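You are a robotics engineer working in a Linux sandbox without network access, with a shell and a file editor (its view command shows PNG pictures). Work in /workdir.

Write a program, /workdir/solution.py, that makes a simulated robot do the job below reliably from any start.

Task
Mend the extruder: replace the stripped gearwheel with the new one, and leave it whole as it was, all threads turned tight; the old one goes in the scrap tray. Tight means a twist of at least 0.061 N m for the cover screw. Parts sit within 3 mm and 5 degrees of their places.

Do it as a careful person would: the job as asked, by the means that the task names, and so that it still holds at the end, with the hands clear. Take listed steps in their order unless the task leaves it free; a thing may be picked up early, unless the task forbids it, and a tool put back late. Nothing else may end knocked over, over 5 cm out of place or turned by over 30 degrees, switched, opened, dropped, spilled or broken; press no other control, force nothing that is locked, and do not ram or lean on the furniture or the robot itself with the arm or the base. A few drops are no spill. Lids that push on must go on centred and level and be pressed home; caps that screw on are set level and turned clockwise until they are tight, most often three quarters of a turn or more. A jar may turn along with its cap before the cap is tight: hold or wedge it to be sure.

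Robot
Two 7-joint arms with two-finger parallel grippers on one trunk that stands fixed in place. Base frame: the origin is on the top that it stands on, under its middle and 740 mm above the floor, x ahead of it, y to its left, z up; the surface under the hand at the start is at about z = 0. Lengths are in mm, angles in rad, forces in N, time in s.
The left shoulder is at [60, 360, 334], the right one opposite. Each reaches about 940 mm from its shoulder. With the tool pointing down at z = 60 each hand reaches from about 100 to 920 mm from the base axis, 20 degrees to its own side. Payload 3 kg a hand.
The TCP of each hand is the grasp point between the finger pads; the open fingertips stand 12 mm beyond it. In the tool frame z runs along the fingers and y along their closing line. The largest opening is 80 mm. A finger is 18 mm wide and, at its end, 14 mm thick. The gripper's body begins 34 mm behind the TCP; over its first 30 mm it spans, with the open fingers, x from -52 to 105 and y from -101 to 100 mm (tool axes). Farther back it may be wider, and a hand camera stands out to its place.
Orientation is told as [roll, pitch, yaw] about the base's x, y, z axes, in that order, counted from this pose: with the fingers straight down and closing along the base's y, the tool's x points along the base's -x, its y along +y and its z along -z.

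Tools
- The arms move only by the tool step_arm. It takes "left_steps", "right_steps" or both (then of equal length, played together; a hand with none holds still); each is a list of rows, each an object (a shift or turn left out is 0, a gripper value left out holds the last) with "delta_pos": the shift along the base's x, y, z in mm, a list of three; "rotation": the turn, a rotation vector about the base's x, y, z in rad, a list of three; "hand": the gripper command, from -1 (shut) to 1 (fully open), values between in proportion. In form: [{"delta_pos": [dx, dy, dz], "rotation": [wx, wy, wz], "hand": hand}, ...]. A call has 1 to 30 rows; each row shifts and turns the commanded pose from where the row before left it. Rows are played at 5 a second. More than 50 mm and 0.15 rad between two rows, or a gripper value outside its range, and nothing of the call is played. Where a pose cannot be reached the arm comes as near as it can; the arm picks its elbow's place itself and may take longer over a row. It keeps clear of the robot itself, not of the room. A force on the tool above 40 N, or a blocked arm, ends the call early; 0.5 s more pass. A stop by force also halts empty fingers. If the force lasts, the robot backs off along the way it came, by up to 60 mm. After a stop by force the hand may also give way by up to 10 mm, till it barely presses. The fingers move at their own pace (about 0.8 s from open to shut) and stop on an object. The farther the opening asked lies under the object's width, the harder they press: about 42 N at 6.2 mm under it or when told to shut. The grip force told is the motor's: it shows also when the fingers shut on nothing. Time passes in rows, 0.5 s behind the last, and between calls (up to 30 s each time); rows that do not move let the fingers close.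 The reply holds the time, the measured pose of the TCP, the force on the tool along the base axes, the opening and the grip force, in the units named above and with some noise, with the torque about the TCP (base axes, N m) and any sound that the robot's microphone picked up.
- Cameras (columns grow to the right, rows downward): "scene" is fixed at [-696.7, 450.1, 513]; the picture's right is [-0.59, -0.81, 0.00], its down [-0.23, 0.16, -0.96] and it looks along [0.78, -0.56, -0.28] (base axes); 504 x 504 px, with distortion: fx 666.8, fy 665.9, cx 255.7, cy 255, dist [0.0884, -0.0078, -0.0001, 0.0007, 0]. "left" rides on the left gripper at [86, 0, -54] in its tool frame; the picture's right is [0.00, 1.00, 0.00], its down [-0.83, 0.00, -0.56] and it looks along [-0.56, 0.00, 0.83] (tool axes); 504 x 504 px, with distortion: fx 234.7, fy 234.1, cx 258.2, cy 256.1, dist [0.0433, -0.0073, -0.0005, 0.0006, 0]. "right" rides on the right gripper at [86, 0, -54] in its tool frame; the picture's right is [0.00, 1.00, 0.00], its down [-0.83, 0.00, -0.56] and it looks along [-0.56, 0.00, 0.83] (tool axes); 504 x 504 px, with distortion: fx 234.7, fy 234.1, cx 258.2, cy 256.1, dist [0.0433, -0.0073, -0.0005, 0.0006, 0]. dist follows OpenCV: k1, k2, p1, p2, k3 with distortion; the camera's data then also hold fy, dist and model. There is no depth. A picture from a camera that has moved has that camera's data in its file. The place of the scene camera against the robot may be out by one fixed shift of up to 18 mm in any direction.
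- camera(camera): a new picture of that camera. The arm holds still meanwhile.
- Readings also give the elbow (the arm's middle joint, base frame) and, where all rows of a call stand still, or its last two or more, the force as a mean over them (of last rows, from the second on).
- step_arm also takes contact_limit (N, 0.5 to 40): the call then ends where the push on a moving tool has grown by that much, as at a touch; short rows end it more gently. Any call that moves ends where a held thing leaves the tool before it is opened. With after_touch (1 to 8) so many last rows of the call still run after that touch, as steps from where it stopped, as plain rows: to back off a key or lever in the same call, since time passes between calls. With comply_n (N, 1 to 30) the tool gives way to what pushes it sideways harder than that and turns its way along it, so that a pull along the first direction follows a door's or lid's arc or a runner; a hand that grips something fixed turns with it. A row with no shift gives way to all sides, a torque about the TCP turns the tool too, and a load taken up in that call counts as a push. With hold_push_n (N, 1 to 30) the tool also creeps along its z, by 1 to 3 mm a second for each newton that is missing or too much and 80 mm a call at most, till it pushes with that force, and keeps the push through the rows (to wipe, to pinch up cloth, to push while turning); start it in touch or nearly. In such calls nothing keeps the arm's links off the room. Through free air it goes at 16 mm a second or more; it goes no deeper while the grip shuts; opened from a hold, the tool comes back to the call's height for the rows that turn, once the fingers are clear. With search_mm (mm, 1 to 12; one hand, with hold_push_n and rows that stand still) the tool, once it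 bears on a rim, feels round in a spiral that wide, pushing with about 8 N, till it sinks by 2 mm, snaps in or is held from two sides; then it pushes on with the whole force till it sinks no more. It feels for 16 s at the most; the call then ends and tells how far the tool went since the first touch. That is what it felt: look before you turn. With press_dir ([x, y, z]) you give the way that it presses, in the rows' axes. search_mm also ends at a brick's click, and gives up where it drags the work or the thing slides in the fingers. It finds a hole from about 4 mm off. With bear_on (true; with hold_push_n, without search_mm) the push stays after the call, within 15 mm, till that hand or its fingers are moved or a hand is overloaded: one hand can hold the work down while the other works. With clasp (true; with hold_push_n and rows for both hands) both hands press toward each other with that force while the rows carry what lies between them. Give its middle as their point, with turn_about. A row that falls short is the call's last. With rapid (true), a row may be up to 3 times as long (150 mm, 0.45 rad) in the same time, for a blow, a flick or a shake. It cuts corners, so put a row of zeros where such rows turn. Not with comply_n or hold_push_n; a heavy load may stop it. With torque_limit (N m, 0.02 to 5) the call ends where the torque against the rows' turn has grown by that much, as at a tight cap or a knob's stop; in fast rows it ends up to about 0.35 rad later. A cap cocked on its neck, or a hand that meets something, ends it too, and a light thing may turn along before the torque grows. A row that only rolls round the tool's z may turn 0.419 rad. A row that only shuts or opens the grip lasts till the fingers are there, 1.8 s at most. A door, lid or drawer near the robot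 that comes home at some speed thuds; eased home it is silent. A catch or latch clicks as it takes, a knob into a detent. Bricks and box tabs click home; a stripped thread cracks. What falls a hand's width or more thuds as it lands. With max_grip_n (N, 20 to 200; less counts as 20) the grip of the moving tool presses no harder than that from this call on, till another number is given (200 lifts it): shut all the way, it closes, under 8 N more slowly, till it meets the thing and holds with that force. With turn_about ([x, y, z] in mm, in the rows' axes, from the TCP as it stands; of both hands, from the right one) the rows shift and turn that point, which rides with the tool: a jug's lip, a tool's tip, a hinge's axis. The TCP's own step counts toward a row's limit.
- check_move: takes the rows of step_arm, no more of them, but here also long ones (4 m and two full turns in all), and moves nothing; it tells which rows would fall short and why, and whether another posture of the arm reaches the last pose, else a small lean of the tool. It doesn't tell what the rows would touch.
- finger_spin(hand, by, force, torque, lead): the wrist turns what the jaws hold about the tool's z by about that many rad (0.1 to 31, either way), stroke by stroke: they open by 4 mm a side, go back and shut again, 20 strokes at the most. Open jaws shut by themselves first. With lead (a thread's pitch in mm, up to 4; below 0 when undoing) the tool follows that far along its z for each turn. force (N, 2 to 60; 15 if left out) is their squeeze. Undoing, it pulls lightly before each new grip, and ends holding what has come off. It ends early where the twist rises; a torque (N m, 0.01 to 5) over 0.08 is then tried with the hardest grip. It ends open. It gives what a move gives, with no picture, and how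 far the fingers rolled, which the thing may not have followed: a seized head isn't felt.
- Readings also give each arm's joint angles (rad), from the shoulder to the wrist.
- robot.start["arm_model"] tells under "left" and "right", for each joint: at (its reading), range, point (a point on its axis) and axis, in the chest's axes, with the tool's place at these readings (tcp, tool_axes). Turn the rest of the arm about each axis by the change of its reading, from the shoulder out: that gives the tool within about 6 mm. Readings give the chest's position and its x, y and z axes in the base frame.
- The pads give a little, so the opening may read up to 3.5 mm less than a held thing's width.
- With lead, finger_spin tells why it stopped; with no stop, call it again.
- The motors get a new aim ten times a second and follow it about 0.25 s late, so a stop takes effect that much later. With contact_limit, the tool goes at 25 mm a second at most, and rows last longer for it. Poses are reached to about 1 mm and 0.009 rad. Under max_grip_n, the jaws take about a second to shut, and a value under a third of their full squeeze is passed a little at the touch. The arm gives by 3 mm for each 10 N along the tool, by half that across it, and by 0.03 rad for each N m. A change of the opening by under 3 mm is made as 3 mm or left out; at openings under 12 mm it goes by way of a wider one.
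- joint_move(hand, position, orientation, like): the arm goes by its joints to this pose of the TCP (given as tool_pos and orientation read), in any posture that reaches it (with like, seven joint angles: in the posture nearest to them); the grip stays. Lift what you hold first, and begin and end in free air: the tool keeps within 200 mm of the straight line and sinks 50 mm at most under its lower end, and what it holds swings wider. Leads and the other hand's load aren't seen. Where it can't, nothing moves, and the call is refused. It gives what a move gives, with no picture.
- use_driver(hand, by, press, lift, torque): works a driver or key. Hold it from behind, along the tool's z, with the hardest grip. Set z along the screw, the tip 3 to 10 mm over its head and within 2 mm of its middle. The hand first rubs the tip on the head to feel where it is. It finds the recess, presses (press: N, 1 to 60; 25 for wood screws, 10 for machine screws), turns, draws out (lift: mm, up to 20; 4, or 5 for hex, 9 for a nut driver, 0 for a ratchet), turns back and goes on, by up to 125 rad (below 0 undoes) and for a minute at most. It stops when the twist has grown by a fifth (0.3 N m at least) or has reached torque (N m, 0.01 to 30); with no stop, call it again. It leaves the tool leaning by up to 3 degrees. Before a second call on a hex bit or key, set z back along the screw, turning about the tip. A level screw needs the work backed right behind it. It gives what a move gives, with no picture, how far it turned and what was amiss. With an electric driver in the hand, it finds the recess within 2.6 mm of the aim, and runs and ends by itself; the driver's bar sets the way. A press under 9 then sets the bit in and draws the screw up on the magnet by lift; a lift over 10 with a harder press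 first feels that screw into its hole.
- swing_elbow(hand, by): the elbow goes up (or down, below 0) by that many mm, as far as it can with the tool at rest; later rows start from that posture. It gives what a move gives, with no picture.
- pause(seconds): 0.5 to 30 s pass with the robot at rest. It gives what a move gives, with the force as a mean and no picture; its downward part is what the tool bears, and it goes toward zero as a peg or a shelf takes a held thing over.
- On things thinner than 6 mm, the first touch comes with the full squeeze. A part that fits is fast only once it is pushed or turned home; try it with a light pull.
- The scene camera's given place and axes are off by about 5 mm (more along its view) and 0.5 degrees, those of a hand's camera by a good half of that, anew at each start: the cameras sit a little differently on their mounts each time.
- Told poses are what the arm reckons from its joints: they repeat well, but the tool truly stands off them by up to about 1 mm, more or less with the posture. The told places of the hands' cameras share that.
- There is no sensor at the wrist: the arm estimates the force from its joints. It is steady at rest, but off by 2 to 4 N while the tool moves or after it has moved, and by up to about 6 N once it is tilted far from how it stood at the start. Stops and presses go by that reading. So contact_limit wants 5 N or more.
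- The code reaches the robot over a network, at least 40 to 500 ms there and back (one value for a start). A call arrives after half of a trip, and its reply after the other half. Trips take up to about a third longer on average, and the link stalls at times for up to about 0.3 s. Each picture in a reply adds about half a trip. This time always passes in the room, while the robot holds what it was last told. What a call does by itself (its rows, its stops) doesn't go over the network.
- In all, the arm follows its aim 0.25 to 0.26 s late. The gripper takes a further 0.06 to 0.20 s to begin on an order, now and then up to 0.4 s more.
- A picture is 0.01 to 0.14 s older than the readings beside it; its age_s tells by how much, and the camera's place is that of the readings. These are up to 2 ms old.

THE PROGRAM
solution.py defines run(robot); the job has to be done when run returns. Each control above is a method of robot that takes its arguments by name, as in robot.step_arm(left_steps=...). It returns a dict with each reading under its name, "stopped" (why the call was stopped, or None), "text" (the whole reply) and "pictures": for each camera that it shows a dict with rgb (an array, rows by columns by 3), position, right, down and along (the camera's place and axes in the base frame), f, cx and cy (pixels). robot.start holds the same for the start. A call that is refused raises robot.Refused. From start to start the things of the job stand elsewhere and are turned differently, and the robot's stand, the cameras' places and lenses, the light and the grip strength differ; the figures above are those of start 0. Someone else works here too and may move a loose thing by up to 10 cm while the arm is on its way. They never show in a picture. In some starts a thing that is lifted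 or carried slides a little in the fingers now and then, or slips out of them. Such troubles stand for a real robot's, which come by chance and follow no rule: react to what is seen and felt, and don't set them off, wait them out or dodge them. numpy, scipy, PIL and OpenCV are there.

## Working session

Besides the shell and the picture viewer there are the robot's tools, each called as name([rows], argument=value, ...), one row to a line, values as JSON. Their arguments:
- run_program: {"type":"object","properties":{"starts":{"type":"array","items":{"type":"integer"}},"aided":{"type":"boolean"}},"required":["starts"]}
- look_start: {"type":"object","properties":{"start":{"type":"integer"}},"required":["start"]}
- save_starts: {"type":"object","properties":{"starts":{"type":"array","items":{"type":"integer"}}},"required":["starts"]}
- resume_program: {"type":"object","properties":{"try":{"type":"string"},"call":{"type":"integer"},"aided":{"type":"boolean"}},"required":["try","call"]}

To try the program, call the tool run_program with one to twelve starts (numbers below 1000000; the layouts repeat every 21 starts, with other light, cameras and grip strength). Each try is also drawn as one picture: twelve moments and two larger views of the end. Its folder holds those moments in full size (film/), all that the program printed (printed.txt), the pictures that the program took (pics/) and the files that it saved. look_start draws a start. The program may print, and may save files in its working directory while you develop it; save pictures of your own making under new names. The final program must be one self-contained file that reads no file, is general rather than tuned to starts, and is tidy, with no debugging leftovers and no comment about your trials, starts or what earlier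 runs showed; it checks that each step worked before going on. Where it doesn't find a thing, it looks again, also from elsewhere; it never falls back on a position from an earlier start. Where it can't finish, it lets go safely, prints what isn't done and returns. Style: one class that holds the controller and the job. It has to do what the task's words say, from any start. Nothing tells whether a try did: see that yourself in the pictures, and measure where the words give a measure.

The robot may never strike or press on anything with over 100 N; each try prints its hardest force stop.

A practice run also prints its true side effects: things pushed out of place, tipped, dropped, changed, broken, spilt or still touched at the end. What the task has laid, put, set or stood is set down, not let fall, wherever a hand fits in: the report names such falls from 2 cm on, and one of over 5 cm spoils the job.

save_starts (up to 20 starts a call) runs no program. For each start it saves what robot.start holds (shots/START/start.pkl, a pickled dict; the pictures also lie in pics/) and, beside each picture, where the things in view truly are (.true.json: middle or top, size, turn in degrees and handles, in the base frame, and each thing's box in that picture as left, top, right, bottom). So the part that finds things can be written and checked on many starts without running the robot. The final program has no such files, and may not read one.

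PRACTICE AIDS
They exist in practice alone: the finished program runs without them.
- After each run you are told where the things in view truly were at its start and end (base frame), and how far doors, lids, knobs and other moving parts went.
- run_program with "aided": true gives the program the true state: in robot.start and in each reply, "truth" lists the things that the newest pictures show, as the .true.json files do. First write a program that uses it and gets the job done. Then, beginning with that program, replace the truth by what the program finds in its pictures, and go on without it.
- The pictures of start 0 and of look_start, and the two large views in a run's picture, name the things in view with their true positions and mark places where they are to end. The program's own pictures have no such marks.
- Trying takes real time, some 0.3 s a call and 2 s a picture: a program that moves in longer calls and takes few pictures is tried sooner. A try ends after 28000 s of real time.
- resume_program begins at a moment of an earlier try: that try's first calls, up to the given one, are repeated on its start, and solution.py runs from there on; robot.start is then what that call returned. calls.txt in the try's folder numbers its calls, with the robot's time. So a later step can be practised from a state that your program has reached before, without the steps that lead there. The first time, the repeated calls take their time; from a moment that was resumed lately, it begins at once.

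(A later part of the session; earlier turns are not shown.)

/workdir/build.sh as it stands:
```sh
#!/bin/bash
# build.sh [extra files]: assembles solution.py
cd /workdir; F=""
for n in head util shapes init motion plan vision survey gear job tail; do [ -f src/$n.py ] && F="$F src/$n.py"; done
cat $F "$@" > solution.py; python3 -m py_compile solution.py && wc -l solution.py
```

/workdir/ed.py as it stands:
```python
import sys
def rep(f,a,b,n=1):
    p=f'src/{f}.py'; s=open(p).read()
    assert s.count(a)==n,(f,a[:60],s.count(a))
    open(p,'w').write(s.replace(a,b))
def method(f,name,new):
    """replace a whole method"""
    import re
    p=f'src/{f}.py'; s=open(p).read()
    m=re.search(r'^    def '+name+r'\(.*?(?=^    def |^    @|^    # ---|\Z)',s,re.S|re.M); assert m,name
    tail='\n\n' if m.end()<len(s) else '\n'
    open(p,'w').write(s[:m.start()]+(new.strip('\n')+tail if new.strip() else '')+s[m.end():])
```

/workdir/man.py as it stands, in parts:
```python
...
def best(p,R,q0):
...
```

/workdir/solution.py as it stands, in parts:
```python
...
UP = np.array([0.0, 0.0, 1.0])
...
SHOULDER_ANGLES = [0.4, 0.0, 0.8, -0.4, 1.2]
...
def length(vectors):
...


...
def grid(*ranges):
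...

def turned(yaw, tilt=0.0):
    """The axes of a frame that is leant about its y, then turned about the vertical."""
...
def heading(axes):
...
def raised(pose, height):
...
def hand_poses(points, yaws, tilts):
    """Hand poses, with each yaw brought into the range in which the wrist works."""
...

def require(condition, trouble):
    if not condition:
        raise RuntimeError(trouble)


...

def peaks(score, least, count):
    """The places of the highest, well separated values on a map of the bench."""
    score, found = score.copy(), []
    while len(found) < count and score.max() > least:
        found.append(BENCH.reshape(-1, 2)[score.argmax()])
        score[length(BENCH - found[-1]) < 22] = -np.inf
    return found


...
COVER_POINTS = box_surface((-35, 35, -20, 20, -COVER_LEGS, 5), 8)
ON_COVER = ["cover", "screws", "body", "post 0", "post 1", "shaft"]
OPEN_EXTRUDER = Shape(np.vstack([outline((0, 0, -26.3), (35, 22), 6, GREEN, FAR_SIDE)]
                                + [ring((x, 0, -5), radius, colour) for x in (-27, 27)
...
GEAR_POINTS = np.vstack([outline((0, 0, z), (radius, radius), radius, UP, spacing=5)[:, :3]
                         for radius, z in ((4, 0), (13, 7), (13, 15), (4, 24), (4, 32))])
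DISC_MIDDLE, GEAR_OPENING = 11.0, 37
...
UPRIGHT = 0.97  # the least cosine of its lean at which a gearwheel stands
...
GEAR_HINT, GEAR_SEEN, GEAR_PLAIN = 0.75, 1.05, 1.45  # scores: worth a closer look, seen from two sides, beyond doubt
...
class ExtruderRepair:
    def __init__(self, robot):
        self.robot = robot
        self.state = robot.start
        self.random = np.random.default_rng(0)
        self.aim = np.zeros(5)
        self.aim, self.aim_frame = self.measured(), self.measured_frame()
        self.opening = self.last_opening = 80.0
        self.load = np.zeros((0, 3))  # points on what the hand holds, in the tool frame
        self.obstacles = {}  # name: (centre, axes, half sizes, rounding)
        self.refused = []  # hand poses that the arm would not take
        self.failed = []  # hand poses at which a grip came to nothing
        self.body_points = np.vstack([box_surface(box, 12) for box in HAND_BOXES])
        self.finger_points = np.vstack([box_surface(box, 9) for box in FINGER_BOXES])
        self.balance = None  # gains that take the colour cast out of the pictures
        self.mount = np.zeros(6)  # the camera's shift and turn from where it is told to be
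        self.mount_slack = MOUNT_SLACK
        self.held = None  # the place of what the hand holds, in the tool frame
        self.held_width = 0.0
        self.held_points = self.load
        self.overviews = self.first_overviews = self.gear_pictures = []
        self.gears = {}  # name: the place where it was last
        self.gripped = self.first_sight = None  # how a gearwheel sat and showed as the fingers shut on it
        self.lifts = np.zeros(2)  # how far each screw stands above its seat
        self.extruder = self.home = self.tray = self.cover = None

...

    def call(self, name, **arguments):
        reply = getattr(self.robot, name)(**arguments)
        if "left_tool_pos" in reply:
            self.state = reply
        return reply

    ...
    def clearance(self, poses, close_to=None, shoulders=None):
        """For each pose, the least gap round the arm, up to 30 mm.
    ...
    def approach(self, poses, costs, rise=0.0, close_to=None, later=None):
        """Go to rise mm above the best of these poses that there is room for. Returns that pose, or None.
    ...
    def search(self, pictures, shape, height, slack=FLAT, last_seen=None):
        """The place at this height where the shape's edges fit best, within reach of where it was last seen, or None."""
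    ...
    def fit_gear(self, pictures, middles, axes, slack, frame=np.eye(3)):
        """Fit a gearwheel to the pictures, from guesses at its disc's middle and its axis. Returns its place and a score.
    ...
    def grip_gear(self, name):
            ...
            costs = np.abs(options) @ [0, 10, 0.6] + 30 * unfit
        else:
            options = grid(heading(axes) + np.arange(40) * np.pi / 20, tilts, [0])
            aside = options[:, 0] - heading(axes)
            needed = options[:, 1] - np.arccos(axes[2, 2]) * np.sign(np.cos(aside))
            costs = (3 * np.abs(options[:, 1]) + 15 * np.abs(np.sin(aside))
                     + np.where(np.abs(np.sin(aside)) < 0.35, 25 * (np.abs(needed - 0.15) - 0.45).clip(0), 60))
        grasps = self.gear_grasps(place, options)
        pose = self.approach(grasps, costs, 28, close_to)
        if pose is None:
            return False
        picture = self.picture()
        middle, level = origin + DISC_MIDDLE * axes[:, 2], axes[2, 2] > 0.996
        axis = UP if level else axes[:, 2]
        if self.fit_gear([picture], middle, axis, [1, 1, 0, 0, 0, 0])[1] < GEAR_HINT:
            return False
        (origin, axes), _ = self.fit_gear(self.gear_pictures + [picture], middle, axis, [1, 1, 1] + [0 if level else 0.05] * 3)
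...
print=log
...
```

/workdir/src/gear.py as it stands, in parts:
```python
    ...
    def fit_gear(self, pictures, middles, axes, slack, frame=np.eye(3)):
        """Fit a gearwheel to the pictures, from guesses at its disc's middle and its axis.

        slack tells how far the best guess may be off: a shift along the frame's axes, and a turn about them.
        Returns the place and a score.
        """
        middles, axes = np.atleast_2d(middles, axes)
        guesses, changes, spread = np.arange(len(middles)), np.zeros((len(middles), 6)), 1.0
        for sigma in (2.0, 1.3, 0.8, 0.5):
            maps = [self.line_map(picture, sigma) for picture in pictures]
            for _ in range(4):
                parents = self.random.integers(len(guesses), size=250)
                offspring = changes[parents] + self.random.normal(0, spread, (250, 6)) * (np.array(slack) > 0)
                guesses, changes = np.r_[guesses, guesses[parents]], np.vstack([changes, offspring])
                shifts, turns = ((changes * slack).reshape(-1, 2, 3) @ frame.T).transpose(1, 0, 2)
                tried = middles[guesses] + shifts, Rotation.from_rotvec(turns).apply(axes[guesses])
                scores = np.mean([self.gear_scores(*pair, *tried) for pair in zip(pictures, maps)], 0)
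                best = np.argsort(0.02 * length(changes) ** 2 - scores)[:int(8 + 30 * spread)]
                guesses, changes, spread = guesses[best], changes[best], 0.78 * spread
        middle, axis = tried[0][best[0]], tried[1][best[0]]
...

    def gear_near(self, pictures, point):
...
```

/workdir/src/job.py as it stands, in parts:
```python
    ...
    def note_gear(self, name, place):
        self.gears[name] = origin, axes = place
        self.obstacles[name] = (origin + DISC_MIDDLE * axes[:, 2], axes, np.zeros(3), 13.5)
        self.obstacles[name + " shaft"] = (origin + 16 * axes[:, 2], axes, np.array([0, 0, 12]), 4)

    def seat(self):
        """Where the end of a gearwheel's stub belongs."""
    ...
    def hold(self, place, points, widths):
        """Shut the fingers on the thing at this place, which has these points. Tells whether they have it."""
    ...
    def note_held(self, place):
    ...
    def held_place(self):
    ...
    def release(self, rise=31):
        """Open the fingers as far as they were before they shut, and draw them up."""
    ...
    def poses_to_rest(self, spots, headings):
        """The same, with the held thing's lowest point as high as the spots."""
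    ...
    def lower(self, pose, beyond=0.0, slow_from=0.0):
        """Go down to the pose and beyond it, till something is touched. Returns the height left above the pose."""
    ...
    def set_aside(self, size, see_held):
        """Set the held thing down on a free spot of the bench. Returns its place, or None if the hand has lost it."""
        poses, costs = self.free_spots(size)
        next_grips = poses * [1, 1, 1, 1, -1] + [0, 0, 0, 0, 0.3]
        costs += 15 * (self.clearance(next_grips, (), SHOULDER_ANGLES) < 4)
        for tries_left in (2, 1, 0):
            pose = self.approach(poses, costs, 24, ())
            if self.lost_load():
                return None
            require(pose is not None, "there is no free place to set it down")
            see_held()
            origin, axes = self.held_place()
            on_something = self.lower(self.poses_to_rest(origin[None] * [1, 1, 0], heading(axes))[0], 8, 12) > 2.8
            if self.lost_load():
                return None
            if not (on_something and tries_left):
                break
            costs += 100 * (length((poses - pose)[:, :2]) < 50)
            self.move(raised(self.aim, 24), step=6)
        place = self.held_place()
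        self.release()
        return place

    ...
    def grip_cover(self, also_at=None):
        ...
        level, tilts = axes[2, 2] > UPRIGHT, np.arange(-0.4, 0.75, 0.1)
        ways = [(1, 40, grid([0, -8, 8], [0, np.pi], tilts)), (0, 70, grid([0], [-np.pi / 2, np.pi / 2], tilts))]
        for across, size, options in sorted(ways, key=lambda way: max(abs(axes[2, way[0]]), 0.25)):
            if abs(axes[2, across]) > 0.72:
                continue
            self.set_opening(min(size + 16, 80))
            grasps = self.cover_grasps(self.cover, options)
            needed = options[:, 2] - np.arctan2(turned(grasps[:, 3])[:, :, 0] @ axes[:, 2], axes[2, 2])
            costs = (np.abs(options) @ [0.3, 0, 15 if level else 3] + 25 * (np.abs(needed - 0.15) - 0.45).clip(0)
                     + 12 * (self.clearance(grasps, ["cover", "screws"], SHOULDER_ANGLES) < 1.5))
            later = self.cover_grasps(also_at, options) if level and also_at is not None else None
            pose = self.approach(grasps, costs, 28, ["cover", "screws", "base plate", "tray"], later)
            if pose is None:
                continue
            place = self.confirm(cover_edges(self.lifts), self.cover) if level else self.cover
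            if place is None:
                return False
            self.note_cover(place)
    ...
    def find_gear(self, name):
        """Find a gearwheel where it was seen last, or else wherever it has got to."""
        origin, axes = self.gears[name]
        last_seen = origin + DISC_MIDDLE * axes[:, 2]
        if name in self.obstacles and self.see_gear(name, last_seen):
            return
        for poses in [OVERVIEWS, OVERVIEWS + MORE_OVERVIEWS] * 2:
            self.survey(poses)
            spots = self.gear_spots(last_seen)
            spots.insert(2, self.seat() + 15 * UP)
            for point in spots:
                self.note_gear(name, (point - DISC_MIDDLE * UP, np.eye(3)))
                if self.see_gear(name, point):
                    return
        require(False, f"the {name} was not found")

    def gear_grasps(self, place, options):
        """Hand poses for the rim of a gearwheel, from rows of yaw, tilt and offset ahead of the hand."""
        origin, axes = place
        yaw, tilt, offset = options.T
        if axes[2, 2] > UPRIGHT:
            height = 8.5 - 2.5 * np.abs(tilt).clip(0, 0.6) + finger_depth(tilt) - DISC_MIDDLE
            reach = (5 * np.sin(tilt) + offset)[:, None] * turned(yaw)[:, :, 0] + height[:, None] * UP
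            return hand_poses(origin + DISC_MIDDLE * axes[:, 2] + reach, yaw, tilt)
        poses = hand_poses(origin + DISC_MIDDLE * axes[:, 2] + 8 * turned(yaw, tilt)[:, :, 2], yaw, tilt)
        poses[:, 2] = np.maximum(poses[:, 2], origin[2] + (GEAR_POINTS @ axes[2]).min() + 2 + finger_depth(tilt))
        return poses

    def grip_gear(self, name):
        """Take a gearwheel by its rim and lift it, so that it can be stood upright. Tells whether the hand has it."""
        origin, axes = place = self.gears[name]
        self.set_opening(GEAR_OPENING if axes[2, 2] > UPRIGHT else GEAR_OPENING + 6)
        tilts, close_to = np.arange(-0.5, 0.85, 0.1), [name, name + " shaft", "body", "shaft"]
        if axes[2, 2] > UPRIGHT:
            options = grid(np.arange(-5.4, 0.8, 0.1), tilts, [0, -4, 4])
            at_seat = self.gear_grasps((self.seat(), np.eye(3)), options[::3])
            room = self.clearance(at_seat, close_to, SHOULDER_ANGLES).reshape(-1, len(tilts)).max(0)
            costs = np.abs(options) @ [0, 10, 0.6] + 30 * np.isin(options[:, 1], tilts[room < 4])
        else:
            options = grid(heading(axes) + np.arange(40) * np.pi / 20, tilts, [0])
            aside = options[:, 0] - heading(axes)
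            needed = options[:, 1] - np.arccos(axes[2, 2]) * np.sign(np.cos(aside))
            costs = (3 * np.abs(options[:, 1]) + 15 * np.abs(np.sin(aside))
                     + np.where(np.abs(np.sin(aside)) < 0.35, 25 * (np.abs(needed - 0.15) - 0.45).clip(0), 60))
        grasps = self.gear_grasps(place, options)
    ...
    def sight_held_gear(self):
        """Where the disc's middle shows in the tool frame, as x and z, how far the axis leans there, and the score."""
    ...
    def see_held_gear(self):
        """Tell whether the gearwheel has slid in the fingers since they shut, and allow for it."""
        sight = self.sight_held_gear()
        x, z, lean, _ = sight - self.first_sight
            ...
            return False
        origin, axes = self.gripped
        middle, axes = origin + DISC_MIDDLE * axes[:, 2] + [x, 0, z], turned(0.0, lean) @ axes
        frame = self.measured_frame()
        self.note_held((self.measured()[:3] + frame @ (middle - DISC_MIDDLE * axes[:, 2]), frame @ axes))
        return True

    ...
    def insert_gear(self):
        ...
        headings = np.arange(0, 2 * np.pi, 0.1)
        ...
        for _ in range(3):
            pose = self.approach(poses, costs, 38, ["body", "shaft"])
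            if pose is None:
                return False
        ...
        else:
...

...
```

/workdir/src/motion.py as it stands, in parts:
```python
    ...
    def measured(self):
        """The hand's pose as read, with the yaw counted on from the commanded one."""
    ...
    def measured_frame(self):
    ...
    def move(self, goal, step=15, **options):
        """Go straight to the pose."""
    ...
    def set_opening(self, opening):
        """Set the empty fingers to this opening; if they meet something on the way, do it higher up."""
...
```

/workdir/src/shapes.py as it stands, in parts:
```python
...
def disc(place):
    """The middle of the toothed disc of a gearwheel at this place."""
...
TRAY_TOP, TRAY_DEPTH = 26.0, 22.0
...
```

```bash
cd /workdir && sed -i 's/require(False, \(.*\))$/raise RuntimeError(\1)/' src/job.py src/motion.py && python3 - <<'E'
from ed import *
rep('shapes','''def peaks(score, least, count):''','''def gear_place(middle, axes):
    """The place of a gearwheel that has its disc there."""
    return middle - DISC_MIDDLE * axes[:, 2], axes


def peaks(score, least, count):''')
rep('job','self.obstacles[name] = (origin + DISC_MIDDLE * axes[:, 2], axes,','self.obstacles[name] = (disc(place), axes,')
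rep('job','''        origin, axes = self.gears[name]
        last_seen = origin + DISC_MIDDLE * axes[:, 2]
''','''        last_seen = disc(self.gears[name])
''')
rep('job','self.note_gear(name, (point - DISC_MIDDLE * UP, np.eye(3)))','self.note_gear(name, gear_place(point, np.eye(3)))')
rep('job','hand_poses(origin + DISC_MIDDLE * axes[:, 2] + reach','hand_poses(disc(place) + reach')
rep('job','hand_poses(origin + DISC_MIDDLE * axes[:, 2] + 8','hand_poses(disc(place) + 8')
rep('gear','''        own_axes = turned(np.arctan2(axis[1], axis[0]), np.arccos(min(axis[2], 1)))
        return (middle - DISC_MIDDLE * axis, own_axes), scores[best[0]]
''','''        return gear_place(middle, turned(np.arctan2(axis[1], axis[0]), np.arccos(min(axis[2], 1)))), scores[best[0]]
''')
rep('job','''        origin, axes = self.gripped
        middle, axes = origin + DISC_MIDDLE * axes[:, 2] + [x, 0, z], turned(0.0, lean) @ axes
        frame = self.measured_frame()
        self.note_held((self.measured()[:3] + frame @ (middle - DISC_MIDDLE * axes[:, 2]), frame @ axes))
''','''        self.held = gear_place(disc(self.gripped) + [x, 0, z], turned(0.0, lean) @ self.gripped[1])
        self.note_held(self.held_place())
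''')
method('job','grip_gear','''
    def gear_grasp_options(self, axes):
        """Rows of yaw, tilt and offset for taking a gearwheel so that it can be stood upright, and their costs."""
        tilts = np.arange(-0.5, 0.85, 0.1)
        if axes[2, 2] > UPRIGHT:
            options = grid(np.arange(-5.4, 0.8, 0.1), tilts, [0, -4, 4])
            at_seat = self.gear_grasps((self.seat(), np.eye(3)), options[::3])
            room = self.clearance(at_seat, ON_GEAR, SHOULDER_ANGLES).reshape(-1, len(tilts)).max(0)
            return options, np.abs(options) @ [0, 10, 0.6] + 30 * np.isin(options[:, 1], tilts[room < 4])
        options = grid(heading(axes) + np.arange(40) * np.pi / 20, tilts, [0])
        aside = options[:, 0] - heading(axes)
        needed = options[:, 1] - np.arccos(axes[2, 2]) * np.sign(np.cos(aside))
        return options, (3 * np.abs(options[:, 1]) + 15 * np.abs(np.sin(aside))
                         + np.where(np.abs(np.sin(aside)) < 0.35, overtilt(needed), 60))

    def grip_gear(self, name):
        """Take a gearwheel by its rim and lift it. Tells whether the hand has it."""
        place = self.gears[name]
        upness = place[1][2, 2]
        self.set_opening(GEAR_OPENING if upness > UPRIGHT else GEAR_OPENING + 6)
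        options, costs = self.gear_grasp_options(place[1])
        grasps = self.gear_grasps(place, options)
        pose = self.approach(grasps, costs, 28, [name, name + " shaft", *ON_GEAR])
        if pose is None:
            return False
        picture = self.picture()
        axis, lean_slack = (UP, 0) if upness > 0.996 else (place[1][:, 2], 0.05)
        if self.fit_gear([picture], disc(place), axis, [1, 1, 0, 0, 0, 0])[1] < GEAR_HINT:
            return False
        place, _ = self.fit_gear(self.gear_pictures + [picture], disc(place), axis, [1, 1, 1] + [lean_slack] * 3)
        pose = self.gear_grasps(place, options[None, length(grasps - pose).argmin()])[0]
        left = self.lower(pose)
        hand, axes = turned(self.measured()[3]), place[1]
        middle = disc(place) - (disc(place) - self.measured()[:3]) @ hand[:, 1] * hand[:, 1]
        if abs(axes[:, 2] @ hand[:, 1]) < 0.35:  # the fingers set it square
            axes = turned(heading(hand), np.arctan2(axes[:, 2] @ hand[:, 0], axes[2, 2]))
        if left > 2.5 or not self.hold(gear_place(middle, axes), GEAR_POINTS, (18, 35)):
            self.failed.append(pose)
            self.release()
            return False
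        del self.obstacles[name], self.obstacles[name + " shaft"]
        self.first_sight = self.sight_held_gear()
        self.gripped = self.held
        self.move(raised(self.aim, 10), step=3, contact_limit=12)
        self.move(raised(pose, 38 if place[0][2] > 30 else 24), step=6)
        return True
''')
rep('util','''def require(condition''','''def overtilt(tilt):
    """What speaks against a grip that will call for this tilt of the hand later."""
    return 25 * (np.abs(tilt - 0.15) - 0.45).clip(0)


def require(condition''')
rep('job','''            costs = (np.abs(options) @ [0.3, 0, 15 if level else 3] + 25 * (np.abs(needed - 0.15) - 0.45).clip(0)
''','''            costs = (np.abs(options) @ [0.3, 0, 15 if level else 3] + overtilt(needed)
''')
rep('job','38, ["body", "shaft"])','38, ON_GEAR)')
rep('shapes','''ON_COVER = ["cover", "screws", "body", "post 0", "post 1", "shaft"]
''','''ON_GEAR = ["body", "shaft"]  # the obstacles that the fingers come close to at the gearwheel's seat
ON_COVER = [*ON_GEAR, "cover", "screws", "post 0", "post 1"]  # and at the cover
''')
E
grep -n "ON_GEAR" src/*.py; ./build.sh; awk 'length>120{print NR": "$0}' solution.py; git diff --stat 2>/dev/null | head -1
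```

```text
src/job.py:618:            room = self.clearance(at_seat, ON_GEAR, SHOULDER_ANGLES).reshape(-1, len(tilts)).max(0)
src/job.py:633:        pose = self.approach(grasps, costs, 28, [name, name + " shaft", *ON_GEAR])
src/job.py:719:            pose = self.approach(poses, costs, 38, ON_GEAR)
src/shapes.py:103:ON_GEAR = ["body", "shaft"]  # the obstacles that the fingers come close to at the gearwheel's seat
src/shapes.py:104:ON_COVER = [*ON_GEAR, "cover", "screws", "post 0", "post 1"]  # and at the cover
1679 solution.py
```

```bash
cd /workdir && python3 - <<'E'
from ed import *
rep('job','def gear_grasp_options(self, axes):','def gear_grasp_options(self, axes, close_to):')
rep('job','self.clearance(at_seat, ON_GEAR, SHOULDER_ANGLES)','self.clearance(at_seat, close_to, SHOULDER_ANGLES)')
rep('job','''        place = self.gears[name]
        upness = place[1][2, 2]
''','''        place, close_to = self.gears[name], [name, name + " shaft", *ON_GEAR]
        upness = place[1][2, 2]
''')
rep('job','self.gear_grasp_options(place[1])','self.gear_grasp_options(place[1], close_to)')
rep('job','28, [name, name + " shaft", *ON_GEAR])','28, close_to)')
E
./build.sh; python3 - <<'E'
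# crude check for undefined names and unused attributes
import ast,builtins,re
s=open('/workdir/solution.py').read(); t=ast.parse(s)
import symtable
def walk(tb):
    for c in tb.get_children(): yield c; yield from walk(c)
top=symtable.symtable(s,'s','exec'); G={x.get_name() for x in top.get_symbols() if x.is_assigned() or x.is_imported() or x.is_namespace()}
for c in walk(top):
    for x in c.get_symbols():
        if x.is_global() and x.get_name() not in G and not hasattr(builtins,x.get_name()): print('undefined',c.get_name(),x.get_name())
for f in ast.walk(t):
    if isinstance(f,ast.FunctionDef):
        st={n.id for n in ast.walk(f) if isinstance(n,ast.Name) and isinstance(n.ctx,ast.Store)}|{a.arg for a in f.args.args}
        ld={n.id for n in ast.walk(f) if isinstance(n,ast.Name) and isinstance(n.ctx,ast.Load)}
        if st-ld-{'_','self'}: print('unused',f.name,st-ld-{'_','self'})
        if len(re.findall(r'\b'+f.name+r'\b',s))<2: print('never called',f.name)
for g in G:
    if len(re.findall(r'\b'+g+r'\b',s))<2: print('unused global',g)
for a in set(re.findall(r'self\.(\w+)',s)):
    if not re.search(r'def '+a+r'\b',s) and not re.search(r'self\.'+a+r'\b[^\n]*=',s[s.find('def __init__'):s.find('def call')]): print('attr?',a)
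E
```

```text
1679 solution.py
never called __init__
unused put_in_tray {'origin'}
```

```bash
cd /workdir && python3 - <<'E'
from ed import *
rep('job','''                origin, axes = self.held_place()
                self.lower(self.poses_to_rest(place[0][None] - TRAY_DEPTH * UP, heading(axes))[0], 6, 10)
''','''                self.lower(self.poses_to_rest(place[0][None] - TRAY_DEPTH * UP, heading(self.held_place()[1]))[0], 6, 10)
''')
rep('job','''                self.lower(self.poses_to_rest(place[0][None] - TRAY_DEPTH * UP, heading(self.held_place()[1]))[0], 6, 10)
''','''                floor = place[0] - TRAY_DEPTH * UP
                self.lower(self.poses_to_rest(floor[None], heading(self.held_place()[1]))[0], 6, 10)
''')
E
./build.sh dev.py
```

```text
1756 solution.py
```

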